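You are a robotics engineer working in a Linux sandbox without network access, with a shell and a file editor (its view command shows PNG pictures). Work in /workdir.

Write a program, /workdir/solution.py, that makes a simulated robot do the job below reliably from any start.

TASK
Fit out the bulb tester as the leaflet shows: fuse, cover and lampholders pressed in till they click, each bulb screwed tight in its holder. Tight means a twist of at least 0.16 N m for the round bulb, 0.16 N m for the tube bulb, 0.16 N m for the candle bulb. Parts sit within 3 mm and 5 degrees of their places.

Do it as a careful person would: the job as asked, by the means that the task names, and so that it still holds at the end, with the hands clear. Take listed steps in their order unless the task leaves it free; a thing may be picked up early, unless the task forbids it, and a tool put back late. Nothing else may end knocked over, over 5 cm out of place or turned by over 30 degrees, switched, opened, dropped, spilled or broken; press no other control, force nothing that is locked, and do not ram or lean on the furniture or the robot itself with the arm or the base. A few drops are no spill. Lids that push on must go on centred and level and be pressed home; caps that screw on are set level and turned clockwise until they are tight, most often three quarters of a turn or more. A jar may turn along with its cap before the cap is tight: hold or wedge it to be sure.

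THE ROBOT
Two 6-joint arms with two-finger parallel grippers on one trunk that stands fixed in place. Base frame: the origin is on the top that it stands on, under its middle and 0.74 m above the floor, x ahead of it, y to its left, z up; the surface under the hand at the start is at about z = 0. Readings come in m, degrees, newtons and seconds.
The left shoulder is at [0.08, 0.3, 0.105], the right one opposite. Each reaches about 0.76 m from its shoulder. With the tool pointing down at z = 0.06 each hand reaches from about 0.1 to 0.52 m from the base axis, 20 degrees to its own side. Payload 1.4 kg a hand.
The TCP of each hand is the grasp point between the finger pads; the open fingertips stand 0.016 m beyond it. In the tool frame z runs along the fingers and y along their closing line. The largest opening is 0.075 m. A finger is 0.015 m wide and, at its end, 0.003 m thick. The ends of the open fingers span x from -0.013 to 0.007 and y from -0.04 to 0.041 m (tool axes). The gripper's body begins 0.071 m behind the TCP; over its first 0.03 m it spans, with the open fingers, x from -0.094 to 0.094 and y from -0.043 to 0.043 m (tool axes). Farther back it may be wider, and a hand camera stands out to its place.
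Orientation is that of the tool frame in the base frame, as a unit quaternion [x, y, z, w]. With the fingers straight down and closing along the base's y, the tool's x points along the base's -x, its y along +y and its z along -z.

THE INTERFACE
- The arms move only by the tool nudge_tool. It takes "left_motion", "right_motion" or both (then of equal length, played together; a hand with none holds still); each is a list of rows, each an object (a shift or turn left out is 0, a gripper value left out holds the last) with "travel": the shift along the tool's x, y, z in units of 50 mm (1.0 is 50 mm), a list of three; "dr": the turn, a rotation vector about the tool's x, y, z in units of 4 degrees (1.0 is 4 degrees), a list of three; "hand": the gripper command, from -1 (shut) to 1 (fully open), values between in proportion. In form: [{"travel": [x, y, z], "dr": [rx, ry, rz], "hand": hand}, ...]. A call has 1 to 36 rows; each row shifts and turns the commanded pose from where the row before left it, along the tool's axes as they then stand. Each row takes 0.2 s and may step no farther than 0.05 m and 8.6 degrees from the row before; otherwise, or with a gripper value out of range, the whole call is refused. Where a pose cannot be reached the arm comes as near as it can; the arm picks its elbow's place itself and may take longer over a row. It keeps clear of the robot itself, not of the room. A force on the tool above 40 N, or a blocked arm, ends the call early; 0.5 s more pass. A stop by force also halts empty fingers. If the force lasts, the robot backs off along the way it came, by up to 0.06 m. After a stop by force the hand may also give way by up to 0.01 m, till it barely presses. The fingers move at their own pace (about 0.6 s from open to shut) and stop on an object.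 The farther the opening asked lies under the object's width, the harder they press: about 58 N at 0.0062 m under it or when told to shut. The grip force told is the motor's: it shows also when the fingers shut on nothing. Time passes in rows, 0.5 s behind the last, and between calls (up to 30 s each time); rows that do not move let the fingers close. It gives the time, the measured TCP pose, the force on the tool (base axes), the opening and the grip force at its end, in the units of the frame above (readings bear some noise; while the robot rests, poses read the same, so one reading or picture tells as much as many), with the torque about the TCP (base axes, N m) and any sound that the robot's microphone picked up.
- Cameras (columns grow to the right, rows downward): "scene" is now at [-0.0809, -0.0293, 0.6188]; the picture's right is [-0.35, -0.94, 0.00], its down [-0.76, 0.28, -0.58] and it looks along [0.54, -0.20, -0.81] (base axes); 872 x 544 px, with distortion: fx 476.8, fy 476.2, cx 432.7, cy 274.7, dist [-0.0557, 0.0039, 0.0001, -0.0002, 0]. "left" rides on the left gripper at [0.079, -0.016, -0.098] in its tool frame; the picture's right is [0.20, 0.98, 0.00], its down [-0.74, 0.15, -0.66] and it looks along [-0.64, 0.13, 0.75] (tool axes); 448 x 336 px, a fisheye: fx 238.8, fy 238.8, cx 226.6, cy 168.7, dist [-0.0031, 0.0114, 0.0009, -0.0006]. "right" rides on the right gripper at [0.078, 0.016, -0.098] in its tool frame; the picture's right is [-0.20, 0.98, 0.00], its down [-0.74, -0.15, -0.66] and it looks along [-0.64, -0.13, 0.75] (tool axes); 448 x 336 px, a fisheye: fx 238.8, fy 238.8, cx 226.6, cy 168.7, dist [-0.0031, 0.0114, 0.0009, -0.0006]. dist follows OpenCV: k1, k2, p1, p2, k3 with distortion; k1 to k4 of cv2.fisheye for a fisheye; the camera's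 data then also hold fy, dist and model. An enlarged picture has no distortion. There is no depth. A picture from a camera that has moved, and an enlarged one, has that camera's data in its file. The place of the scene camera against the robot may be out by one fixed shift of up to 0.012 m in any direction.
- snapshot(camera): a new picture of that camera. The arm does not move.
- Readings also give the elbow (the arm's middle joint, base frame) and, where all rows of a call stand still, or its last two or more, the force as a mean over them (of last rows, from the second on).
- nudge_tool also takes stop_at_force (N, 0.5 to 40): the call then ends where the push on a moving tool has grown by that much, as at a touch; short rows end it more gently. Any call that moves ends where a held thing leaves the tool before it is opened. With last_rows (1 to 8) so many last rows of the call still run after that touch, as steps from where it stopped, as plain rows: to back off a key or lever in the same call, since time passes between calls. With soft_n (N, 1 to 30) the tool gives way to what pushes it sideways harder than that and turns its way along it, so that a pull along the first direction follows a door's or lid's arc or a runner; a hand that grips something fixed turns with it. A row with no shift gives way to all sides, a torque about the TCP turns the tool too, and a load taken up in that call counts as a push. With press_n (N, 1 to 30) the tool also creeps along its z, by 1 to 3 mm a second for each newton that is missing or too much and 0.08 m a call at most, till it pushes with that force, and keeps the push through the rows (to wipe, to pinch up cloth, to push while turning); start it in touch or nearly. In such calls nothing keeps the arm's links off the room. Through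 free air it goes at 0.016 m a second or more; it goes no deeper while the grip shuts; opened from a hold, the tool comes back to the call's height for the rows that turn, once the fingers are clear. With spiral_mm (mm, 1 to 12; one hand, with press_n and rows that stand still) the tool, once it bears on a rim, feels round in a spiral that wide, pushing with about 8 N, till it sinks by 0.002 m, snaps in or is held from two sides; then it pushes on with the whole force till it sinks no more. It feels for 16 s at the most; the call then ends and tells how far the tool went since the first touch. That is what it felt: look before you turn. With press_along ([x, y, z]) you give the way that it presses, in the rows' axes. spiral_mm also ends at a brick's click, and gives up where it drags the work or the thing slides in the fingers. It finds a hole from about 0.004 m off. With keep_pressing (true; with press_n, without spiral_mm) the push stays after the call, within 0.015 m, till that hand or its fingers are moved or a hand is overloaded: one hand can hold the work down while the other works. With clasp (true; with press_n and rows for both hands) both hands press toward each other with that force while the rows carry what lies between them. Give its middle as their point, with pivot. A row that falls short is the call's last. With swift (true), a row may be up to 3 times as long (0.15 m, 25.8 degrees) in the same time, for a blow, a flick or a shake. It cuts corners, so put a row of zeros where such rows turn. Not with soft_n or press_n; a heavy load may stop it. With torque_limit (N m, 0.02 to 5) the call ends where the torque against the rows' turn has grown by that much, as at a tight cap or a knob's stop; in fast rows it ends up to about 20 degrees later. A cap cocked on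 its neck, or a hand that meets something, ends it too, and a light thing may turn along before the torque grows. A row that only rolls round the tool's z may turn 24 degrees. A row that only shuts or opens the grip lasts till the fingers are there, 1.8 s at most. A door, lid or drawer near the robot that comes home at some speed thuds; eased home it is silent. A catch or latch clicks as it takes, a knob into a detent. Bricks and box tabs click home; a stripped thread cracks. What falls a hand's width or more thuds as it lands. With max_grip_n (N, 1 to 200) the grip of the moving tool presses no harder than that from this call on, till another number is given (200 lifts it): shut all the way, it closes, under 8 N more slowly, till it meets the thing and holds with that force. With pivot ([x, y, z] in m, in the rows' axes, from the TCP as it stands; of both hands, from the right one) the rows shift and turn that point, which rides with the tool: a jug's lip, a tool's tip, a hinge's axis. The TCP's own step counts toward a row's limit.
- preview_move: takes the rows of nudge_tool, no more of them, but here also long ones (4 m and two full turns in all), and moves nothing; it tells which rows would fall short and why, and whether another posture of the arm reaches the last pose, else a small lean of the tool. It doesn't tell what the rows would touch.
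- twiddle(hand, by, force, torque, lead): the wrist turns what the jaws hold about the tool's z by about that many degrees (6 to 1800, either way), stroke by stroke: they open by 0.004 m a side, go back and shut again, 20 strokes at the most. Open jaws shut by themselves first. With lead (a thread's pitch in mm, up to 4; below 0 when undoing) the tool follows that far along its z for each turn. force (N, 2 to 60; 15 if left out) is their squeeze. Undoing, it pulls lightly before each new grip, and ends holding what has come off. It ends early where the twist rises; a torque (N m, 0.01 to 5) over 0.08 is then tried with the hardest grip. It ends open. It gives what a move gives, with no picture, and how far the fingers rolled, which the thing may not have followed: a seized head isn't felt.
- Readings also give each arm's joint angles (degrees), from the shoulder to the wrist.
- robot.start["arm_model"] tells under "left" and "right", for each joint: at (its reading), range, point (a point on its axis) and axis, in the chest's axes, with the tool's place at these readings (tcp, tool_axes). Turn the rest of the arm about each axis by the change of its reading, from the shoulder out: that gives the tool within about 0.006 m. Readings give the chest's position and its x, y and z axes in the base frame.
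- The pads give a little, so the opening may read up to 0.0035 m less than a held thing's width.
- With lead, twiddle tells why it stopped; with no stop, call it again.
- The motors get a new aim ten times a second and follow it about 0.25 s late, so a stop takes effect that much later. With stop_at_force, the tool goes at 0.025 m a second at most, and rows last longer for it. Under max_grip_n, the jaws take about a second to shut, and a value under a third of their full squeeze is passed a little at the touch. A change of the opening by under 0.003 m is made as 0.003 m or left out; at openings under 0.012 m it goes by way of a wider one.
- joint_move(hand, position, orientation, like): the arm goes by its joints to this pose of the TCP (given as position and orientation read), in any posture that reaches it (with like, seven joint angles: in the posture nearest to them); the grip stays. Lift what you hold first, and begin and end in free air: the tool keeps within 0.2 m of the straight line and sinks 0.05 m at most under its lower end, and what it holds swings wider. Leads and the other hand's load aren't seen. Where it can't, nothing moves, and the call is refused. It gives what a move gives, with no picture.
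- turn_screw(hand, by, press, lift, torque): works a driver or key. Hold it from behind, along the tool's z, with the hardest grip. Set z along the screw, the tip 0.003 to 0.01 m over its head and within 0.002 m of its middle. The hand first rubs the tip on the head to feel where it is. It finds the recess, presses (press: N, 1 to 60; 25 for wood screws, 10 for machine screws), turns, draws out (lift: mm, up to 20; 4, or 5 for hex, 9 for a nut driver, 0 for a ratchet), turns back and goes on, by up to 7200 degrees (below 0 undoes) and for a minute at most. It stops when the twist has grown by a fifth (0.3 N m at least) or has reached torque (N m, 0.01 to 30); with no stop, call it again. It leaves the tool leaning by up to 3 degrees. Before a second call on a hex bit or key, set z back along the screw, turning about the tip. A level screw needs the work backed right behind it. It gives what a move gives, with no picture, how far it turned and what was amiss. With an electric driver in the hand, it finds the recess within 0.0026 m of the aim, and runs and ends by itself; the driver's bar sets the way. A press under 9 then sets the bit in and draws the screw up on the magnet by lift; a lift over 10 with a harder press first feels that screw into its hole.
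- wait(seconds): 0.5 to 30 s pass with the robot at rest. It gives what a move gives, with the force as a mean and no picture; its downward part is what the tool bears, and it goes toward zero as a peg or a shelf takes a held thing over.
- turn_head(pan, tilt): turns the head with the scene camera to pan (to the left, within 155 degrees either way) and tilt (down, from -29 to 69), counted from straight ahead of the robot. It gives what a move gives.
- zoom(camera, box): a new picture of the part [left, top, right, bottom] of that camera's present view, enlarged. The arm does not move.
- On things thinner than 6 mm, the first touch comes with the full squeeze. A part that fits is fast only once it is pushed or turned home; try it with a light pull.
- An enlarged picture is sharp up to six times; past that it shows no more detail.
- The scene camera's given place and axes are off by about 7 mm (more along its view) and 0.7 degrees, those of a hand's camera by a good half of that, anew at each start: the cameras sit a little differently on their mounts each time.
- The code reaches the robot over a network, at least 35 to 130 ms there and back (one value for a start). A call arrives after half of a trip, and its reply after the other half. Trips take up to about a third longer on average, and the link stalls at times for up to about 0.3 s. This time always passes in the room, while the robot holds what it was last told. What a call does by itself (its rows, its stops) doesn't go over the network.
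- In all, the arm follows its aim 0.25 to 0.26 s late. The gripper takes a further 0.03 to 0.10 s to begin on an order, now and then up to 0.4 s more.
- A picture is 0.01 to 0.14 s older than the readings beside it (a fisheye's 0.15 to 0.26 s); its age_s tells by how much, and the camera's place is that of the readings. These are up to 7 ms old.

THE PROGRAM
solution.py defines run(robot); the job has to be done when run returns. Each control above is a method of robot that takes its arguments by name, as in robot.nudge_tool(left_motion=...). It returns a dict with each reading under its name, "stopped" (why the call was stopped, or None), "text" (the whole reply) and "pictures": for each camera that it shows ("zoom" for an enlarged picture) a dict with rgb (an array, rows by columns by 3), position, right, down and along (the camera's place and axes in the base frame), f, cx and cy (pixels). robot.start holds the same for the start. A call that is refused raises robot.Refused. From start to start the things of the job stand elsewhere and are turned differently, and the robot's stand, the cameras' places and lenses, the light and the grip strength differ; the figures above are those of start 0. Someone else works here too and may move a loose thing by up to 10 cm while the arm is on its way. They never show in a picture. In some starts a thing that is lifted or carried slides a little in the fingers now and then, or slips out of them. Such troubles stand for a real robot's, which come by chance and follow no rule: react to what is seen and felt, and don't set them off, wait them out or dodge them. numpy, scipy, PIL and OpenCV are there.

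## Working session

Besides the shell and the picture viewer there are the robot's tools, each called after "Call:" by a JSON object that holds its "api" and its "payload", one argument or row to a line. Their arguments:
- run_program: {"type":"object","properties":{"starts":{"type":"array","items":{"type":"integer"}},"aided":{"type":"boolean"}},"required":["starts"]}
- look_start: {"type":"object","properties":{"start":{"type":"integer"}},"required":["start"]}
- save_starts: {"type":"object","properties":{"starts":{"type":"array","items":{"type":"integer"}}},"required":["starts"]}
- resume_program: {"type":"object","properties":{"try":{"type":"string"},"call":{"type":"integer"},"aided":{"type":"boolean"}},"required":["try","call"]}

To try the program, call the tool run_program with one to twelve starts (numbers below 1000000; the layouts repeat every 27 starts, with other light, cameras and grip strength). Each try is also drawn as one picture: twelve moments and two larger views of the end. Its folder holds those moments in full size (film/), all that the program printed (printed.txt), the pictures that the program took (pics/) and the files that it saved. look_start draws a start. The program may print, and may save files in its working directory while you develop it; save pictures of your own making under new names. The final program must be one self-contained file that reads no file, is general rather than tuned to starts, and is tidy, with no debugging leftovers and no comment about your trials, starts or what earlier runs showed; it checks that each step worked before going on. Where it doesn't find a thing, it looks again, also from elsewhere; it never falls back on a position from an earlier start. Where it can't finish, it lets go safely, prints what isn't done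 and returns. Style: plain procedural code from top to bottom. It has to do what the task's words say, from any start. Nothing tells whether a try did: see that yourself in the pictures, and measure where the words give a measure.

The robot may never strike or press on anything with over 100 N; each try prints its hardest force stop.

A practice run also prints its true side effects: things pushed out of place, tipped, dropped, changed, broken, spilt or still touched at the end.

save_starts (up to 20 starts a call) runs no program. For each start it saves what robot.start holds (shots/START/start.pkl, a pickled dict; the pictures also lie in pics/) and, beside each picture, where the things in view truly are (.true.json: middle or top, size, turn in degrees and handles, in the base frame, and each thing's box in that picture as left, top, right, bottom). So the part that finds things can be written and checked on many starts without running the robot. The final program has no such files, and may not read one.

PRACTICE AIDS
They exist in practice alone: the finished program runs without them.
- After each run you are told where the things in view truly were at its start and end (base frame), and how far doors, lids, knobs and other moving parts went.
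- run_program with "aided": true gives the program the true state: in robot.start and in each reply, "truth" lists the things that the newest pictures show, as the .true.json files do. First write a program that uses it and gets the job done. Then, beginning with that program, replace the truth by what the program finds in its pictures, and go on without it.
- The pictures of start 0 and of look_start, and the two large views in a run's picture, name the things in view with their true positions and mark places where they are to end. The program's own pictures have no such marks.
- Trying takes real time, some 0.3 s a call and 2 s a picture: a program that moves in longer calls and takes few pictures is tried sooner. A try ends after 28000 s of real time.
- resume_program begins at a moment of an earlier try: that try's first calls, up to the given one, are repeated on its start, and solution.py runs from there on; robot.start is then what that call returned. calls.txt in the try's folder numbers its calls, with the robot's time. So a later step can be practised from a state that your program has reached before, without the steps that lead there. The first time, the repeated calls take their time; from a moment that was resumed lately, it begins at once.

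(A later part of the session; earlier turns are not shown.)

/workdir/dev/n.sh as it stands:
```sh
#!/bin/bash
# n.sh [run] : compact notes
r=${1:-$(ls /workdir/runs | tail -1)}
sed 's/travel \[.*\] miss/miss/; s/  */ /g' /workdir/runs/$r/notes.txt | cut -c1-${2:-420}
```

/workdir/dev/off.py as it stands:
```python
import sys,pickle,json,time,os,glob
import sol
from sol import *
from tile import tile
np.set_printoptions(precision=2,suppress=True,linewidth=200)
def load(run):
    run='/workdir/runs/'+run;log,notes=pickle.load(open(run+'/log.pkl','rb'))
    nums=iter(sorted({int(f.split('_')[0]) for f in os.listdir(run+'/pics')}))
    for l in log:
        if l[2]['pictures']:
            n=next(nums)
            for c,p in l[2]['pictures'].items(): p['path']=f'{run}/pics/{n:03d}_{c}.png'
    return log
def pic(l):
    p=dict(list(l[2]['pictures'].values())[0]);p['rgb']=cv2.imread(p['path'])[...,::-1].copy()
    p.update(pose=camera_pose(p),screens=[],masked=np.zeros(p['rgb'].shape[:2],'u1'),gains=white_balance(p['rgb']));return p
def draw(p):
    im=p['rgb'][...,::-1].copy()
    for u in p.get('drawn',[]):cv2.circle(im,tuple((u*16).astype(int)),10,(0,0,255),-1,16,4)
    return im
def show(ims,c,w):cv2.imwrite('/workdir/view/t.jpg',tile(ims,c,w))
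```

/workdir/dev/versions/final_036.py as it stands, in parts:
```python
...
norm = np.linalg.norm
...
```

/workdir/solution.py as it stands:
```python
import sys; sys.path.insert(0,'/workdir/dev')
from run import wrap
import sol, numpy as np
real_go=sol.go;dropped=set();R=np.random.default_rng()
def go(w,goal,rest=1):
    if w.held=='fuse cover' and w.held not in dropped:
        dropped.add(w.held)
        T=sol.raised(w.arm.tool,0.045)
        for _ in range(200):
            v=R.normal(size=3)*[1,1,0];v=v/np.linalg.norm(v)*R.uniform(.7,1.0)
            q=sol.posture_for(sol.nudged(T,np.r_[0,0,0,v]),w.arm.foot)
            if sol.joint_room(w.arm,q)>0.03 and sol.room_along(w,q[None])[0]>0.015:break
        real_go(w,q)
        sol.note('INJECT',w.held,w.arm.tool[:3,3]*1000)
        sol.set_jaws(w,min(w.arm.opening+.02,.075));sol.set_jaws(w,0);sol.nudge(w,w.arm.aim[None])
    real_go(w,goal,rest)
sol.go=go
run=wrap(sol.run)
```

Call:
{"api": "run_program", "payload": {
  "starts": [159,300,334,328,355,323,306,364,326,362],
  "aided": true
}}

```text
start 159: the program ran to its end; ended at 1244 s after 643 calls; force stops 0; side effects: none; picture: runs/049_start159/film.png
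truly, at the start (base frame, m): white lampholder middle [0.193, -0.222, 0.022], turned -132.0 degrees; round bulb middle [0.52, -0.341, 0.019], turned -23.0 degrees; black lampholder middle [0.133, -0.082, 0.022], turned 59.0 degrees; tube bulb middle [0.649, -0.472, 0.014], turned 19.0 degrees; brown lampholder middle [0.161, 0.038, 0.015], turned -116.0 degrees; candle bulb middle [0.307, -0.35, 0.017], turned -82.0 degrees; cartridge fuse middle [0.383, -0.289, 0.005], turned 139.0 degrees; fuse cover middle [0.077, 0.056, 0.014], turned -150.0 degrees; fuse cradle middle [0.566, -0.396, 0.012], turned -45.0 degrees; bulb block middle [0.509, -0.467, 0.012], turned -45.0 degrees; leaflet middle [0.594, 0.013, 0.133], turned -32.0 degrees
truly, at the end (base frame, m): white lampholder middle [0.293, -0.096, 0.05], turned -46.0 degrees; round bulb middle [0.293, -0.096, 0.095], turned 51.0 degrees; black lampholder middle [0.353, -0.155, 0.05], turned 43.0 degrees; tube bulb middle [0.353, -0.155, 0.101], turned 13.0 degrees; brown lampholder middle [0.41, -0.212, 0.05], turned 133.0 degrees; candle bulb middle [0.41, -0.212, 0.104], turned 60.0 degrees; fuse cover middle [0.467, -0.269, 0.05], turned -45.0 degrees
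Setback: the fuse cover slipped out of the fingers
Setback: the black lampholder is not where it was
The tester is fitted out.

start 300: the program ran to its end; ended at 1135 s after 592 calls; force stops 0; side effects: none; picture: runs/049_start300/film.png
truly, at the start (base frame, m): white lampholder middle [0.163, -0.132, 0.022], turned -95.0 degrees; round bulb middle [0.414, -0.422, 0.019], turned -96.0 degrees; black lampholder middle [0.217, 0.153, 0.022], turned -98.0 degrees; tube bulb middle [0.636, -0.525, 0.014], turned 6.0 degrees; brown lampholder middle [0.271, -0.216, 0.015], turned 3.0 degrees; candle bulb middle [0.349, -0.309, 0.017], turned -53.0 degrees; cartridge fuse middle [0.344, -0.186, 0.005], turned 85.0 degrees; fuse cover middle [0.122, -0.011, 0.014], turned 35.0 degrees; bulb block middle [0.509, -0.396, 0.012], turned -45.0 degrees; fuse cradle middle [0.566, -0.325, 0.012], turned -45.0 degrees; leaflet middle [0.547, -0.031, 0.133], turned -43.0 degrees
truly, at the end (base frame, m): white lampholder middle [0.294, -0.025, 0.05], turned 134.0 degrees; round bulb middle [0.294, -0.024, 0.095], turned -32.0 degrees; black lampholder middle [0.353, -0.085, 0.05], turned -137.0 degrees; tube bulb middle [0.353, -0.085, 0.101], turned 73.0 degrees; brown lampholder middle [0.41, -0.141, 0.05], turned -137.0 degrees; candle bulb middle [0.41, -0.141, 0.104], turned 31.0 degrees; fuse cover middle [0.467, -0.198, 0.05], turned -45.0 degrees
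Setback: the fuse cover slipped out of the fingers
The tester is fitted out.

start 334: the program ran to its end; ended at 1216 s after 624 calls; force stops 0; side effects: none; picture: runs/049_start334/film.png
truly, at the start (base frame, m): white lampholder middle [0.216, -0.149, 0.022], turned 62.0 degrees; round bulb middle [0.36, -0.391, 0.019], turned -123.0 degrees; black lampholder middle [0.191, 0.157, 0.022], turned -41.0 degrees; tube bulb middle [0.539, -0.235, 0.014], turned 54.0 degrees; brown lampholder middle [0.239, 0.077, 0.015], turned -4.0 degrees; candle bulb middle [0.234, -0.284, 0.017], turned -103.0 degrees; cartridge fuse middle [0.386, -0.293, 0.005], turned -90.0 degrees; fuse cover middle [0.164, -0.053, 0.014], turned -20.0 degrees; fuse cradle middle [0.566, -0.396, 0.012], turned -45.0 degrees; bulb block middle [0.509, -0.467, 0.012], turned -45.0 degrees; leaflet middle [0.644, -0.015, 0.133], turned -53.0 degrees
truly, at the end (base frame, m): white lampholder middle [0.293, -0.096, 0.05], turned 44.0 degrees; round bulb middle [0.293, -0.096, 0.095], turned 27.0 degrees; black lampholder middle [0.353, -0.155, 0.05], turned -46.0 degrees; tube bulb middle [0.353, -0.155, 0.101], turned -8.0 degrees; brown lampholder middle [0.41, -0.212, 0.05], turned -137.0 degrees; candle bulb middle [0.41, -0.211, 0.105], turned 58.0 degrees; fuse cover middle [0.467, -0.269, 0.05], turned -45.0 degrees
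Setback: the fuse cover slipped out of the fingers
Setback: no way to grip the fuse cover where it lay
Setback: no way to grip the fuse cover where it lay
Setback: no way to grip the fuse cover where it lay
Setback: no way to grip the fuse cover where it lay
Setback: no way to grip the fuse cover where it lay
Setback: no way to grip the fuse cover where it lay
Setback: no way to grip the fuse cover where it lay
The tester is fitted out.

start 328: the program ran to its end; ended at 1177 s after 598 calls; force stops 0; side effects: none; picture: runs/049_start328/film.png
truly, at the start (base frame, m): white lampholder middle [0.095, -0.074, 0.022], turned -116.0 degrees; round bulb middle [0.337, -0.249, 0.019], turned 110.0 degrees; black lampholder middle [0.202, 0.071, 0.022], turned -98.0 degrees; tube bulb middle [0.612, -0.426, 0.014], turned -144.0 degrees; brown lampholder middle [0.176, -0.195, 0.015], turned -12.0 degrees; candle bulb middle [0.381, -0.359, 0.017], turned 35.0 degrees; cartridge fuse middle [0.638, -0.317, 0.005], turned 29.0 degrees; fuse cover middle [0.315, -0.166, 0.014], turned -23.0 degrees; leaflet middle [0.54, 0.203, 0.133], turned -52.0 degrees; bulb block middle [0.509, -0.396, 0.012], turned -45.0 degrees; fuse cradle middle [0.566, -0.325, 0.012], turned -45.0 degrees
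truly, at the end (base frame, m): white lampholder middle [0.293, -0.025, 0.05], turned 134.0 degrees; round bulb middle [0.293, -0.025, 0.095], turned 56.0 degrees; black lampholder middle [0.354, -0.085, 0.05], turned -137.0 degrees; tube bulb middle [0.353, -0.085, 0.101], turned 28.0 degrees; brown lampholder middle [0.41, -0.141, 0.05], turned -137.0 degrees; candle bulb middle [0.41, -0.141, 0.104], turned 27.0 degrees; cartridge fuse middle [0.467, -0.198, 0.052], turned -45.0 degrees; fuse cover middle [0.467, -0.198, 0.05], turned 135.0 degrees
Setback: the grip on the cartridge fuse missed
Setback: the fuse cover slipped out of the fingers
The tester is fitted out.

start 355: the program ran to its end; ended at 1182 s after 609 calls; force stops 0; side effects: none; picture: runs/049_start355/film.png
truly, at the start (base frame, m): white lampholder middle [0.095, -0.074, 0.022], turned -116.0 degrees; round bulb middle [0.337, -0.249, 0.019], turned 110.0 degrees; black lampholder middle [0.202, 0.071, 0.022], turned -98.0 degrees; tube bulb middle [0.612, -0.426, 0.014], turned -144.0 degrees; brown lampholder middle [0.176, -0.195, 0.015], turned -12.0 degrees; candle bulb middle [0.381, -0.359, 0.017], turned 35.0 degrees; cartridge fuse middle [0.638, -0.317, 0.005], turned 29.0 degrees; fuse cover middle [0.315, -0.166, 0.014], turned -23.0 degrees; leaflet middle [0.54, 0.203, 0.133], turned -52.0 degrees; bulb block middle [0.509, -0.396, 0.012], turned -45.0 degrees; fuse cradle middle [0.566, -0.325, 0.012], turned -45.0 degrees
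truly, at the end (base frame, m): white lampholder middle [0.293, -0.025, 0.05], turned 134.0 degrees; round bulb middle [0.293, -0.025, 0.095], turned 60.0 degrees; black lampholder middle [0.353, -0.085, 0.05], turned -136.0 degrees; tube bulb middle [0.352, -0.084, 0.101], turned 27.0 degrees; brown lampholder middle [0.41, -0.141, 0.05], turned -137.0 degrees; candle bulb middle [0.409, -0.141, 0.105], turned 27.0 degrees; cartridge fuse middle [0.467, -0.198, 0.052], turned -45.0 degrees; fuse cover middle [0.467, -0.198, 0.05], turned -45.0 degrees
Setback: the grip on the cartridge fuse missed
Setback: the cartridge fuse is not where it was
Setback: the fuse cover slipped out of the fingers
The tester is fitted out.

start 323: the program ran to its end; ended at 555 s after 317 calls; force stops 0; side effects: none; picture: runs/049_start323/film.png
truly, at the start (base frame, m): white lampholder middle [0.245, -0.153, 0.022], turned -149.0 degrees; round bulb middle [0.676, -0.291, 0.019], turned -55.0 degrees; black lampholder middle [0.172, 0.056, 0.022], turned -5.0 degrees; tube bulb middle [0.52, -0.552, 0.014], turned -82.0 degrees; brown lampholder middle [0.427, -0.294, 0.015], turned -103.0 degrees; candle bulb middle [0.712, -0.47, 0.017], turned -5.0 degrees; cartridge fuse middle [0.606, -0.251, 0.005], turned 45.0 degrees; fuse cover middle [0.299, -0.258, 0.014], turned -37.0 degrees; bulb block middle [0.544, -0.431, 0.012], turned -45.0 degrees; fuse cradle middle [0.601, -0.361, 0.012], turned -45.0 degrees; leaflet middle [0.575, 0.122, 0.133], turned -48.0 degrees
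truly, at the end (base frame, m): 
Setback: the fuse cover slipped out of the fingers
Setback: no way to grip the fuse cover where it lay
Setback: no way to grip the fuse cover where it lay
Setback: no way to grip the fuse cover where it lay
Setback: no way to grip the fuse cover where it lay
Setback: no way to grip the fuse cover where it lay
Setback: no way to grip the fuse cover where it lay
Setback: no way to grip the fuse cover where it lay
Setback: no way to grip the fuse cover where it lay
Setback: no way to grip the fuse cover where it lay
Setback: no way to grip the fuse cover where it lay
Setback: no way to grip the fuse cover where it lay
Not done: fuse cover, white lampholder, black lampholder, brown lampholder, round bulb, tube bulb, candle bulb

start 306: the program ran to its end; ended at 1985 s after 814 calls; force stops 0; side effects: none; picture: runs/049_start306/film.png
truly, at the start (base frame, m): white lampholder middle [0.17, -0.234, 0.022], turned -133.0 degrees; round bulb middle [0.221, -0.759, 0.019], turned -97.0 degrees; black lampholder middle [0.206, -0.102, 0.022], turned 50.0 degrees; tube bulb middle [0.162, -0.36, 0.014], turned -148.0 degrees; brown lampholder middle [0.365, 0.169, 0.015], turned -46.0 degrees; candle bulb middle [0.247, -0.22, 0.017], turned -111.0 degrees; cartridge fuse middle [0.356, -0.497, 0.005], turned 8.0 degrees; fuse cover middle [0.486, -0.148, 0.014], turned -8.0 degrees; leaflet middle [0.528, -0.406, 0.133], turned -90.0 degrees; fuse cradle middle [0.375, -0.537, 0.012], turned -67.0 degrees; bulb block middle [0.23, -0.59, 0.012], turned -90.0 degrees
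truly, at the end (base frame, m): white lampholder middle [0.17, -0.234, 0.022], turned -133.0 degrees; round bulb middle [0.221, -0.759, 0.019], turned -97.0 degrees; black lampholder middle [0.206, -0.102, 0.022], turned 50.0 degrees; tube bulb middle [0.162, -0.36, 0.014], turned -148.0 degrees; brown lampholder middle [0.365, 0.169, 0.015], turned -46.0 degrees; candle bulb middle [0.247, -0.22, 0.017], turned -111.0 degrees; cartridge fuse middle [0.34, -0.42, 0.052], turned 90.0 degrees; fuse cover middle [0.492, -0.221, 0.017], turned 1.0 degrees
Setback: the fuse cover slipped out of the fingers
Setback: can't find the fuse cover
Setback: can't find the fuse cover
Setback: can't find the fuse cover
Setback: can't find the fuse cover
Setback: can't find the fuse cover
Setback: can't find the fuse cover
Setback: can't find the fuse cover
Setback: can't find the fuse cover
Setback: can't find the fuse cover
Setback: can't find the fuse cover
Setback: can't find the fuse cover
Not done: fuse cover, white lampholder, black lampholder, brown lampholder, round bulb, tube bulb, candle bulb

start 364: the program ran to its end; ended at 2251 s after 1033 calls; force stops 0; side effects: tester bulb candle on the floor; picture: runs/049_start364/film.png
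truly, at the start (base frame, m): white lampholder middle [0.185, -0.181, 0.022], turned 24.0 degrees; round bulb middle [0.603, -0.256, 0.019], turned -8.0 degrees; black lampholder middle [0.25, 0.018, 0.022], turned -38.0 degrees; tube bulb middle [0.645, -0.368, 0.014], turned 50.0 degrees; brown lampholder middle [0.131, -0.051, 0.015], turned -172.0 degrees; candle bulb middle [0.265, -0.39, 0.017], turned -86.0 degrees; cartridge fuse middle [0.325, -0.296, 0.005], turned 64.0 degrees; fuse cover middle [0.209, -0.31, 0.014], turned -106.0 degrees; fuse cradle middle [0.566, -0.396, 0.012], turned -45.0 degrees; bulb block middle [0.509, -0.467, 0.012], turned -45.0 degrees; leaflet middle [0.668, -0.015, 0.133], turned -57.0 degrees
truly, at the end (base frame, m): white lampholder middle [0.293, -0.095, 0.05], turned 44.0 degrees; round bulb middle [0.293, -0.095, 0.095], turned 58.0 degrees; black lampholder middle [0.353, -0.156, 0.05], turned -47.0 degrees; tube bulb middle [0.353, -0.156, 0.101], turned 27.0 degrees; brown lampholder middle [0.41, -0.212, 0.05], turned -135.0 degrees; candle bulb middle [-0.086, -0.714, -0.723], turned 138.0 degrees; fuse cover middle [0.467, -0.269, 0.05], turned -45.0 degrees
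Setback: the fuse cover slipped out of the fingers
Setback: can't find the candle bulb
Setback: can't find the candle bulb
Setback: can't find the candle bulb
Setback: can't find the candle bulb
Setback: can't find the candle bulb
Setback: can't find the candle bulb
Setback: can't find the candle bulb
Setback: can't find the candle bulb
Setback: can't find the candle bulb
Setback: can't find the candle bulb
Setback: can't find the candle bulb
Setback: can't find the candle bulb
Not done: candle bulb

start 326: the program ran to its end; ended at 483 s after 243 calls; force stops 0; side effects: none; picture: runs/049_start326/film.png
truly, at the start (base frame, m): white lampholder middle [0.296, 0.077, 0.022], turned -129.0 degrees; round bulb middle [0.164, -0.235, 0.019], turned -160.0 degrees; black lampholder middle [0.201, 0.109, 0.022], turned 10.0 degrees; tube bulb middle [0.24, -0.197, 0.014], turned -120.0 degrees; brown lampholder middle [0.108, 0.045, 0.015], turned -94.0 degrees; candle bulb middle [0.457, -0.559, 0.017], turned -74.0 degrees; cartridge fuse middle [0.342, -0.291, 0.005], turned -23.0 degrees; fuse cover middle [0.35, -0.008, 0.014], turned -5.0 degrees; fuse cradle middle [0.495, -0.325, 0.012], turned -45.0 degrees; bulb block middle [0.438, -0.396, 0.012], turned -45.0 degrees; leaflet middle [0.562, 0.085, 0.133], turned -57.0 degrees
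truly, at the end (base frame, m): white lampholder middle [0.296, 0.077, 0.022], turned -129.0 degrees; round bulb middle [0.164, -0.235, 0.019], turned -160.0 degrees; black lampholder middle [0.201, 0.109, 0.022], turned 10.0 degrees; tube bulb middle [0.24, -0.197, 0.014], turned -120.0 degrees; brown lampholder middle [0.108, 0.045, 0.015], turned -94.0 degrees; candle bulb middle [0.457, -0.559, 0.017], turned -74.0 degrees; cartridge fuse middle [0.396, -0.198, 0.052], turned -45.0 degrees; fuse cover middle [0.327, -0.541, 0.014], turned -9.0 degrees
Setback: the fuse cover slipped out of the fingers
Setback: no way to grip the fuse cover where it lay
Setback: no way to grip the fuse cover where it lay
Setback: no way to grip the fuse cover where it lay
Setback: no way to grip the fuse cover where it lay
Setback: no way to grip the fuse cover where it lay
Setback: no way to grip the fuse cover where it lay
Setback: no way to grip the fuse cover where it lay
Setback: no way to grip the fuse cover where it lay
Setback: no way to grip the fuse cover where it lay
Setback: the fuse cover slipped out of the fingers
Setback: no way to grip the fuse cover where it lay
Not done: fuse cover, white lampholder, black lampholder, brown lampholder, round bulb, tube bulb, candle bulb

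start 362: the program ran to its end; ended at 1134 s after 568 calls; force stops 0; side effects: none; picture: runs/049_start362/film.png
truly, at the start (base frame, m): white lampholder middle [0.161, 0.056, 0.022], turned -83.0 degrees; round bulb middle [0.3, -0.287, 0.019], turned -123.0 degrees; black lampholder middle [0.147, -0.105, 0.022], turned -36.0 degrees; tube bulb middle [0.232, -0.229, 0.014], turned -66.0 degrees; brown lampholder middle [0.182, 0.146, 0.015], turned -111.0 degrees; candle bulb middle [0.634, -0.306, 0.017], turned 11.0 degrees; cartridge fuse middle [0.315, -0.139, 0.005], turned -30.0 degrees; fuse cover middle [0.143, -0.2, 0.014], turned 122.0 degrees; bulb block middle [0.509, -0.396, 0.012], turned -45.0 degrees; fuse cradle middle [0.566, -0.325, 0.012], turned -45.0 degrees; leaflet middle [0.483, 0.132, 0.133], turned -61.0 degrees
truly, at the end (base frame, m): white lampholder middle [0.293, -0.025, 0.05], turned -136.0 degrees; round bulb middle [0.293, -0.024, 0.095], turned 59.0 degrees; black lampholder middle [0.353, -0.085, 0.05], turned -47.0 degrees; tube bulb middle [0.353, -0.085, 0.101], turned 28.0 degrees; brown lampholder middle [0.41, -0.141, 0.05], turned -47.0 degrees; candle bulb middle [0.41, -0.141, 0.104], turned 91.0 degrees; fuse cover middle [0.467, -0.198, 0.05], turned -45.0 degrees
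Setback: the fuse cover slipped out of the fingers
The tester is fitted out.
```

```bash
cd /workdir/dev && cp versions/final_036.py ../solution.py; cat > t3.py <<'E'
from off import *
import sys
log=load(sys.argv[1]);last=None
for i,l in enumerate(log):
    for t in l[2].get('truth') or []:
        if t['name']==sys.argv[2]:
            c=np.r_[t['centre']]
            if last is None or norm(c-last)>0.002:print(i,l[0],[x[2]['time_s'] for x in log[:i+1] if 'time_s' in x[2]][-1],(c*1000).round(),t['yaw'],t['tilt'],'prev seen',j if last is not None else '')
            last=c;j=i
print('last seen',j)
E
python t3.py 049_start364 "candle bulb"; python t3.py 049_start364 "fuse cover"; cat m.sh; ./m.sh 049_start364 | cut -c1-160 | head -50
```

```text
0 start 0.0 [ 265. -390.   17.] -86.0 82 prev seen 
116 nudge_tool 200.2 [ 239. -518.   17.] -133.0 81 prev seen 115
117 nudge_tool 202.5 [ -76. -726. -723.] 134.0 80 prev seen 116
118 nudge_tool 203.3 [ -86. -715. -723.] 138.0 81 prev seen 117
last seen 1033
0 start 0.0 [ 209. -310.   14.] -106.0 0 prev seen 
113 nudge_tool 195.1 [ 210. -310.   35.] -106.0 0 prev seen 112
115 nudge_tool 198.8 [ 209. -318.   82.] -111.0 47 prev seen 114
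116 nudge_tool 200.2 [ 211. -352.   14.] -73.0 0 prev seen 115
135 nudge_tool 241.6 [ 209. -353.   14.] -72.0 0 prev seen 134
136 nudge_tool 243.3 [ 211. -353.   38.] -72.0 0 prev seen 135
138 nudge_tool 247.3 [ 468. -271.   91.] -45.0 1 prev seen 137
139 nudge_tool 248.9 [ 467. -268.   82.] -45.0 0 prev seen 138
142 nudge_tool 251.4 [ 467. -268.   75.] -45.0 0 prev seen 141
143 nudge_tool 252.4 [ 466. -268.   70.] -45.0 0 prev seen 142
144 nudge_tool 253.4 [ 466. -269.   64.] -45.0 0 prev seen 143
145 nudge_tool 254.3 [ 468. -268.   61.] -45.0 0 prev seen 144
146 nudge_tool 255.3 [ 466. -269.   57.] -45.0 0 prev seen 145
147 nudge_tool 256.2 [ 467. -269.   54.] -45.0 0 prev seen 146
148 nudge_tool 257.2 [ 467. -269.   51.] -45.0 0 prev seen 147
last seen 1033
#!/bin/bash
/workdir/dev/n.sh $1 ${2:-200} | grep -v "path\|miss\|jaws\|lower\|nudge"
[0 0s r2] SAVED 0
[3 2s r53] overview -12 0.935 816
[8 26s r76] overview -25 0.92 878
[9 26s r111] inspect scene fuse cover 0.866 0.866 1 96 42.5 False
[9 26s r111] cover face 0 48
[10 26s r127] inspect scene tube bulb 0.897 0.897 0.936 206 54.2 False
[11 26s r141] inspect scene bulb block 0.956 0.956 0.986 207 58.6 False
[12 26s r158] inspect scene candle bulb 0.861 0.861 0.922 225 103 False
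[13 26s r174] inspect scene fuse cradle 0.853 0.853 0.9 271 79.9 False
[14 26s r197] inspect scene brown lampholder 0.821 0.821 0.944 219 101 False
[15 26s r220] inspect scene black lampholder 0.759 0.759 0.948 220 90.5 False
[16 26s r243] inspect scene round bulb 0.911 0.911 0.995 208 89.8 False
[17 26s r261] inspect scene white lampholder 0.646 0.646 0.974 229 94.7 False
[18 26s r274] inspect scene cartridge fuse 0.775 0.775 0.949 204 64.3 False
[18 26s r274] vs truth whila [11 2 0] roubu [10 -1 0] blala [12 2 0] tubbu [10 -1 0] brola [12 3 0] canbu [10 2 0] carfu [10 2 0] fusco [10 2 0] fuscr [10 -1 -1
[23 77s r281] fingers [0.97 0.97 0.97 0.97] [-3.23 -0.66 3.63 -2.62 -8.23 0.13]
[26 77s r287] tester 0.923 918 [-10.38 2.5 -0.4 0.54 6.26 50.9 ]
[31 85s r292] fingers [0.96 0.96 0.96 0.96] [ 0.01 -0.01 0.13 -1.12 3.17 1.44]
[34 85s r298] tester 0.927 732 [-2.81 -2.52 -2.18 -5.78 2.98 3.99]
[38 92s r306] tester 0.871 810 [ 2.29 -0.84 1.81 -1. -12.07 -4.84]
[42 97s r312] tester 0.908 621 [-0.77 2.11 -0.46 3. 6.5 6.04]
[46 101s r315] tester 0.885 690 [ 0.45 0.41 -0.82 8.78 -5.42 2.8 ]
[50 105s r319] tester 0.923 524 [-0.49 -0.13 -0.41 4.07 2.06 -3.38]
[54 109s r322] tester 0.909 630 [ 1.13 -0.19 -0.47 3.65 -7.58 -1.47]
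[59 119s r329] tester 0.914 627 [0.6 0.03 0.28 0.33 3.56 3.19]
[63 123s r332] tester 0.938 572 [ 0.24 -1.56 0.48 -2.01 -1.49 -3.02]
[67 127s r337] tester 0.838 635 [ 0.08 -0.01 0.03 2.43 -0.96 -0.73]
[71 131s r343] tester 0.647 494 [ 0.08 0.62 -0.62 5.09 -1.71 3.23]
[75 136s r349] tester 0.696 550 [ 0.34 -0.83 -0.04 -0.71 0.86 -0.79]
[75 136s r350] errors [-0.05 0.57 0.05 0.47 -0.27 2.57 0. 0.07 0.05 0.67 0.88 0.02] [ 13.34 1.14 -0.08 -0.32 -23.8 -7.18 3.42 1.09 -3.66 3.94 -6.03 -1.17 2.6 0.
 [[ 0.44 -0.12 0.59 -1.32 14.26 1.01]
 [-0.09 -0.46 -0.51 0.65 2.01 -0.66]
 [ 0.3 -0.11 -0.07 -0.36 8.7 -0.07]
 [ 0.28 0.02 0.16 -0.35 -1.13 1.89]
 [ 0.08 -0.06 -0.28 0.75 -1.6 1.54]
 [ 0.07 -1.09 -0.35 4.09 -3. -3.63]
 [ 0.12 -0.09 0.35 -0.46 1.35 -2.66]
 [ 0.14 -0.06 -0.11 -0.9 1.13 1.64]
 [-0.17 0.04 0.25 -3.86 4.48 0.9 ]
 [ 0.08 -0.19 0.24 0.89 -3.59 -2.63]
 [-0.12 0.68 -0.15 0.97 0.75 1.68]
 [ 0.06 -0.1 0.06 -1.78 0.52 0.44]
 [-0.3 0.68 0.04 0.46 -0.53 0.49]]
[75 136s r350] SAVED 75
[75 136s r350] plan cartridge fuse stop 1 cost 2.08 1.34 0.734 tilts [0.21 0. ] [-1. -1.]
[80 143s r357] inspect hand cartridge fuse 0.886 0.886 0.953 205 100 False
[80 143s r357] hand sees cartridge fuse [ 0.56 -0.47 -0.27] [ 0.02 0.08 -0.26]
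[86 152s r365] held 0.852 98 [-0.14 0.13 -0.81] [ 1.92 1.34 -0.24]
[89 159s r373] trim 0.916 185 [ 0.64 -1.73 -1.29] [-0.58 -0.01 -0.22]
[90 159s r375] held 0.955 190 [ 0.38 0.12 -0.52] [-0. 0.22 -0.01]
```

View /workdir/runs/049_start364/film.png

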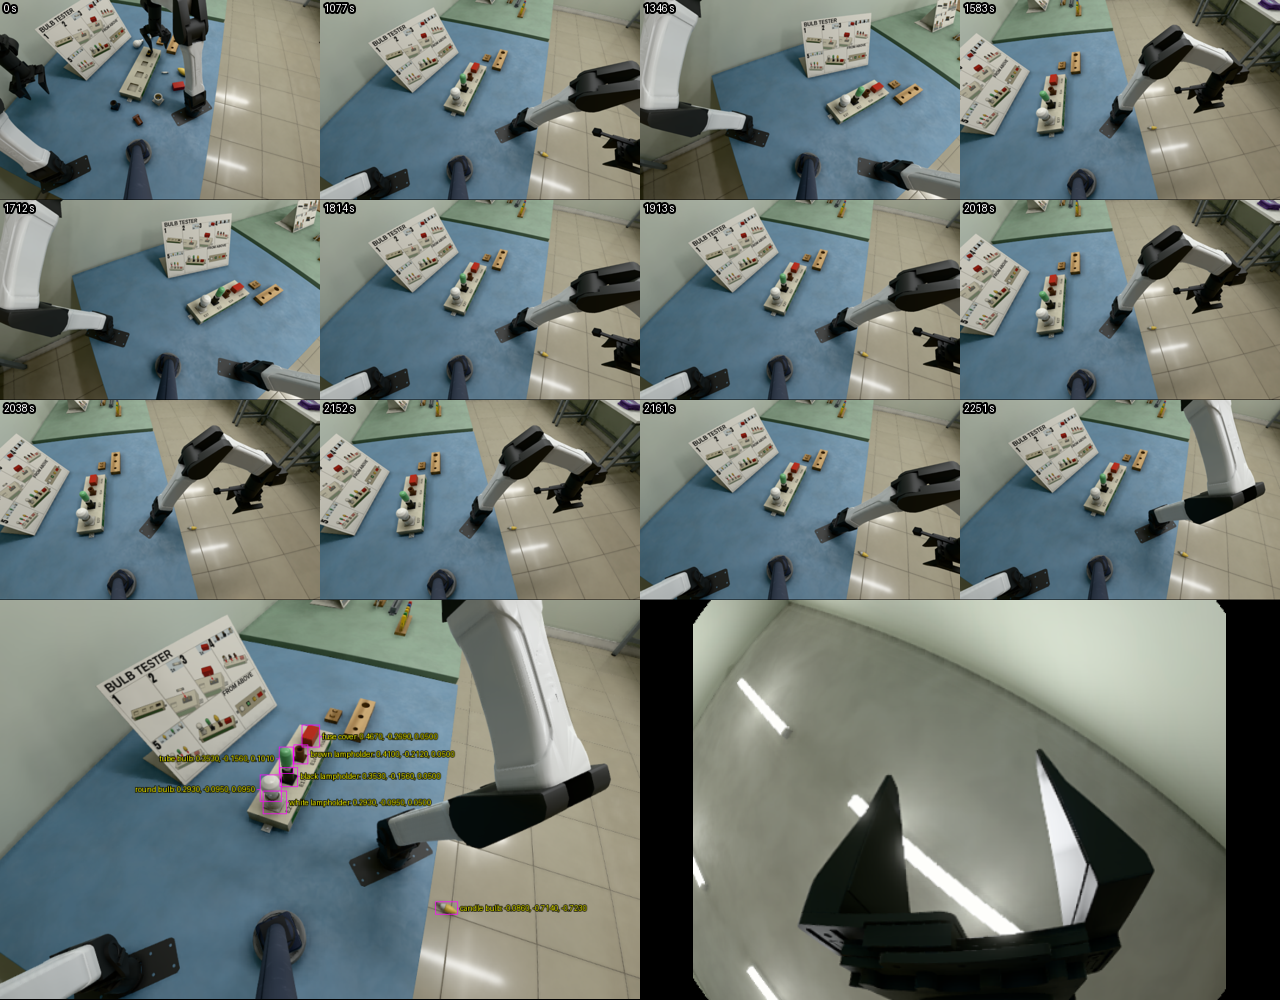

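```bash
cd /workdir/dev && for s in 334 323 326 306 159 328 355; do echo == $s; python t3.py 049_start$s "fuse cover" | awk '{print}' | cut -c1-70 | head -9; ./m.sh 049_start$s 150 | grep "plan fuse cover\|awkward fuse\|SETBACK" | head -14; done
```

```text
== 334
0 start 0.0 [164. -53.  14.] -20.0 0 prev seen 
116 nudge_tool 213.7 [166. -54.  37.] -21.0 0 prev seen 115
118 nudge_tool 217.1 [161. -51.  81.] -15.0 42 prev seen 117
119 nudge_tool 218.5 [163.  28.  17.] -83.0 90 prev seen 118
199 nudge_tool 380.7 [165.  31.  44.] -83.0 90 prev seen 198
201 nudge_tool 386.4 [ 213. -531.   44.] -29.0 91 prev seen 200
202 nudge_tool 388.0 [ 212. -529.   26.] -29.0 91 prev seen 201
203 nudge_tool 389.0 [ 215. -528.   20.] -29.0 91 prev seen 202
204 nudge_tool 389.9 [ 214. -528.   17.] -29.0 91 prev seen 203
[107 198s r431] plan fuse cover stop 1 cost 1.16 0.39 0.774 tilts [14.86 15. ] [-1. -1.]
[121 222s r453] SETBACK fit_part the fuse cover slipped out of the fingers
[129 237s r487] SETBACK fit_part no way to grip the fuse cover where it lay
[137 253s r527] SETBACK fit_part no way to grip the fuse cover where it lay
[145 270s r566] SETBACK fit_part no way to grip the fuse cover where it lay
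[153 287s r601] SETBACK fit_part no way to grip the fuse cover where it lay
[161 302s r632] SETBACK fit_part no way to grip the fuse cover where it lay
[169 318s r667] SETBACK fit_part no way to grip the fuse cover where it lay
[177 334s r699] SETBACK fit_part no way to grip the fuse cover where it lay
[185 350s r730] plan fuse cover stop 4 cost 9.42 0.332 0.836 tilts [0.92 0.92] [-1. -1.]
[209 396s r796] plan fuse cover stop 27 cost 6.75 2.2 1.55 tilts [49.36 40. ] [-1. 1.]
[229 434s r854] plan fuse cover stop 1 cost 1.54 0.34 1.2 tilts [15. 15.] [-1. -1.]
== 323
0 start 0.0 [ 299. -258.   14.] -37.0 0 prev seen 
138 nudge_tool 240.9 [ 298. -258.   36.] -37.0 0 prev seen 137
140 nudge_tool 244.2 [ 299. -261.   92.] -32.0 41 prev seen 139
141 nudge_tool 245.6 [ 260. -372.   14.] -93.0 180 prev seen 140
161 nudge_tool 288.0 [ 260. -371.   36.] -93.0 180 prev seen 160
163 nudge_tool 292.9 [ 100. -118.   46.] -15.0 172 prev seen 162
164 nudge_tool 294.5 [  98. -120.   25.] -15.0 172 prev seen 163
165 nudge_tool 295.5 [  98. -120.   20.] -15.0 172 prev seen 164
166 nudge_tool 296.4 [  98. -120.   18.] -16.0 172 prev seen 165
[128 225s r443] plan fuse cover stop 1 cost 1.04 0.254 0.786 tilts [15.54 15. ] [-1. -1.]
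[143 249s r469] SETBACK fit_part the fuse cover slipped out of the fingers
[152 265s r514] plan fuse cover stop 37 cost 10.4 1.77 0.698 tilts [39.76 50. ] [ 1. -1.]
[171 303s r552] awkward fuse cover 0.759 [0.44] 34.1 at [ 8.75 -0.01 5.09] y up 0.00552
[171 303s r552] plan fuse cover stop 20 cost 4.25 0.168 0.0822 tilts [5.48 5.48] [1. 1.]
[190 332s r588] plan fuse cover stop 21 cost 5.06 0.534 0.529 tilts [44.25 44.25] [-1. -1.]
[210 362s r638] plan fuse cover stop 24 cost 4.69 0.529 0.161 tilts [44.25 35.75] [-1. -1.]
[233 393s r687] SETBACK fit_part no way to grip the fuse cover where it lay
[241 406s r720] SETBACK fit_part no way to grip the fuse cover where it lay
[249 421s r749] SETBACK fit_part no way to grip the fuse cover where it lay
[257 436s r775] SETBACK fit_part no way to grip the fuse cover where it lay
[265 450s r800] SETBACK fit_part no way to grip the fuse cover where it lay
[273 464s r827] SETBACK fit_part no way to grip the fuse cover where it lay
[281 479s r856] SETBACK fit_part no way to grip the fuse cover where it lay
== 326
0 start 0.0 [350.  -8.  14.] -5.0 0 prev seen 
111 nudge_tool 195.9 [350.  -8.  32.] -6.0 1 prev seen 110
113 nudge_tool 200.8 [345.   1.  86.] 11.0 55 prev seen 112
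210 nudge_tool 411.2 [399.  95.  14.] -109.0 180 prev seen 113
211 nudge_tool 413.0 [397.  93.  30.] -109.0 179 prev seen 210
213 nudge_tool 420.1 [ 260. -401.   31.] 90.0 176 prev seen 212
214 nudge_tool 421.6 [ 259. -402.   16.] 90.0 177 prev seen 213
229 nudge_tool 448.2 [ 259. -403.   37.] 89.0 180 prev seen 228
231 nudge_tool 452.9 [ 327. -541.   14.] -9.0 180 prev seen 230
[102 181s r399] plan fuse cover stop 1 cost 0.437 0.234 0.203 tilts [0.47 0. ] [ 1. -1.]
[116 206s r429] SETBACK fit_part the fuse cover slipped out of the fingers
[125 222s r464] awkward fuse cover 0.771 [0.44] 34.1 at [ 4.94 -0.01 4.65] y up 0.00495
[125 222s r465] SETBACK fit_part no way to grip the fuse cover where it lay
[133 240s r511] awkward fuse cover 0.939 [0.49] 58.1 at [ 0. 10.18 6.81] y up 0.00387
[133 240s r513] SETBACK fit_part no way to grip the fuse cover where it lay
[141 259s r557] awkward fuse cover 0.802 [0.47] 34 at [5.07 0. 4.38] y up -0.00487
[141 259s r559] SETBACK fit_part no way to grip the fuse cover where it lay
[149 278s r593] awkward fuse cover 0.738 [0.48] 34 at [ 6.42 -0. 5.27] y up 0.00457
[149 278s r594] SETBACK fit_part no way to grip the fuse cover where it lay
[157 294s r632] awkward fuse cover 0.776 [0.48] 34.1 at [-5.51 -0. 5.16] y up 0.00135
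[157 294s r633] SETBACK fit_part no way to grip the fuse cover where it lay
[165 312s r665] awkward fuse cover 0.974 [0.45] 58.1 at [0.01 8.28 7.61] y up -6.95e-05
[165 312s r666] SETBACK fit_part no way to grip the fuse cover where it lay
== 306
0 start 0.0 [ 486. -148.   14.] -8.0 0 prev seen 
129 nudge_tool 235.8 [ 486. -147.   17.] -8.0 0 prev seen 128
130 nudge_tool 237.6 [ 486. -147.   38.] -8.0 0 prev seen 129
132 nudge_tool 241.2 [ 490. -148.   84.] -5.0 49 prev seen 131
133 nudge_tool 242.6 [ 492. -221.   17.] 1.0 180 prev seen 132
last seen 814
[119 216s r431] plan fuse cover stop 1 cost 1.26 0.688 0.574 tilts [0.28 0. ] [ 1. -1.]
[135 247s r461] SETBACK fit_part the fuse cover slipped out of the fingers
[198 399s r766] SETBACK fit_part can't find the fuse cover
[256 528s r1003] SETBACK fit_part can't find the fuse cover
[317 682s r1200] SETBACK fit_part can't find the fuse cover
[379 849s r1409] SETBACK fit_part can't find the fuse cover
[439 1006s r1610] SETBACK fit_part can't find the fuse cover
[502 1176s r1801] SETBACK fit_part can't find the fuse cover
[565 1357s r2020] SETBACK fit_part can't find the fuse cover
[624 1514s r2223] SETBACK fit_part can't find the fuse cover
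[689 1670s r2417] SETBACK fit_part can't find the fuse cover
[751 1830s r2608] SETBACK fit_part can't find the fuse cover
[811 1976s r2801] SETBACK fit_part can't find the fuse cover
== 159
0 start 0.0 [77. 56. 14.] -150.0 0 prev seen 
138 nudge_tool 251.5 [77. 56. 36.] -150.0 0 prev seen 137
140 nudge_tool 255.5 [79. 63. 87.] -154.0 52 prev seen 139
141 nudge_tool 256.9 [ 39. 163.  17.] -160.0 90 prev seen 140
187 nudge_tool 343.9 [ 41. 165.  17.] -161.0 90 prev seen 186
188 nudge_tool 345.7 [ 41. 161.  34.] -160.0 89 prev seen 187
190 nudge_tool 354.4 [ 259. -431.   75.] -33.0 4 prev seen 189
191 nudge_tool 355.6 [ 260. -433.   40.] -31.0 1 prev seen 190
192 nudge_tool 357.2 [ 262. -433.   20.] -31.0 0 prev seen 191
[128 234s r436] plan fuse cover stop 5 cost 3.79 1.09 0.185 tilts [15.52 15. ] [1. 1.]
[143 260s r463] SETBACK fit_part the fuse cover slipped out of the fingers
[164 301s r551] plan fuse cover stop 17 cost 8.62 1.15 0.697 tilts [34.67 34.67] [-1. -1.]
[172 315s r584] plan fuse cover stop 7 cost 6.09 2.05 1.59 tilts [49.22 40. ] [-1. 1.]
[199 366s r656] plan fuse cover stop 1 cost 0.952 0.17 0.783 tilts [15. 15.] [-1. -1.]
[257 452s r807] SETBACK fit_part the black lampholder is not where it was
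== 328
0 start 0.0 [ 315. -166.   14.] -23.0 0 prev seen 
168 nudge_tool 288.2 [ 314. -167.   33.] -23.0 1 prev seen 167
170 nudge_tool 293.7 [ 315. -173.   82.] -9.0 53 prev seen 169
171 nudge_tool 295.0 [ 302. -204.   17.] -73.0 90 prev seen 170
193 nudge_tool 346.6 [ 304. -203.   40.] -72.0 90 prev seen 192
195 nudge_tool 352.3 [ 216. -121.   45.] 38.0 90 prev seen 194
196 nudge_tool 353.9 [ 219. -117.   27.] 38.0 89 prev seen 195
197 nudge_tool 354.9 [ 217. -119.   21.] 38.0 89 prev seen 196
198 nudge_tool 355.9 [ 218. -118.   17.] 38.0 89 prev seen 197
[159 271s r495] plan fuse cover stop 1 cost 2.23 0.433 1.79 tilts [29.96 30. ] [-1. -1.]
[173 299s r530] SETBACK fit_part the fuse cover slipped out of the fingers
[181 315s r581] awkward fuse cover 0.776 [0.44] 27.9 at [ 3.78 2.55 13.9 ] y up -0.00602
[181 315s r582] plan fuse cover stop 62 cost 7.47 0.193 0.0451 tilts [5.66 5.66] [-1. -1.]
[204 363s r638] plan fuse cover stop 1 cost 5.74 1.43 4.3 tilts [39.56 50. ] [ 1. -1.]
[236 420s r742] plan fuse cover stop 1 cost 0.583 0.281 0.301 tilts [0.17 0. ] [ 1. -1.]
== 355
0 start 0.0 [ 315. -166.   14.] -23.0 0 prev seen 
165 nudge_tool 299.7 [ 314. -166.   38.] -23.0 0 prev seen 164
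167 nudge_tool 303.2 [ 315. -171.   84.] -12.0 48 prev seen 166
192 nudge_tool 355.0 [ 246. -276.   14.] -96.0 180 prev seen 167
193 nudge_tool 356.8 [ 241. -285.   22.] -97.0 177 prev seen 192
195 nudge_tool 363.5 [ 170. -420.   46.] 110.0 167 prev seen 194
196 nudge_tool 365.0 [ 172. -421.   27.] 111.0 167 prev seen 195
197 nudge_tool 366.0 [ 173. -423.   22.] 111.0 167 prev seen 196
198 nudge_tool 366.9 [ 172. -422.   20.] 111.0 167 prev seen 197
[97 179s r389] SETBACK fit_part the cartridge fuse is not where it was
[156 283s r503] plan fuse cover stop 1 cost 2.2 0.41 1.79 tilts [29.42 30. ] [-1. -1.]
[170 308s r533] SETBACK fit_part the fuse cover slipped out of the fingers
[178 324s r579] plan fuse cover stop 28 cost 9.47 1.77 0.544 tilts [39.98 50. ] [ 1. -1.]
[203 373s r643] plan fuse cover stop 10 cost 8.61 0.48 1.13 tilts [32.6 50. ] [ 1. -1.]
[223 399s r684] plan fuse cover stop 44 cost 9.49 1.54 1.05 tilts [39.74 50. ] [ 1. -1.]
[243 429s r731] plan fuse cover stop 28 cost 5.43 0.189 0.16 tilts [0. 0.] [-1. -1.]
[262 462s r785] plan fuse cover stop 1 cost 3.58 0.559 3.02 tilts [50. 40.] [-1. 1.]
```

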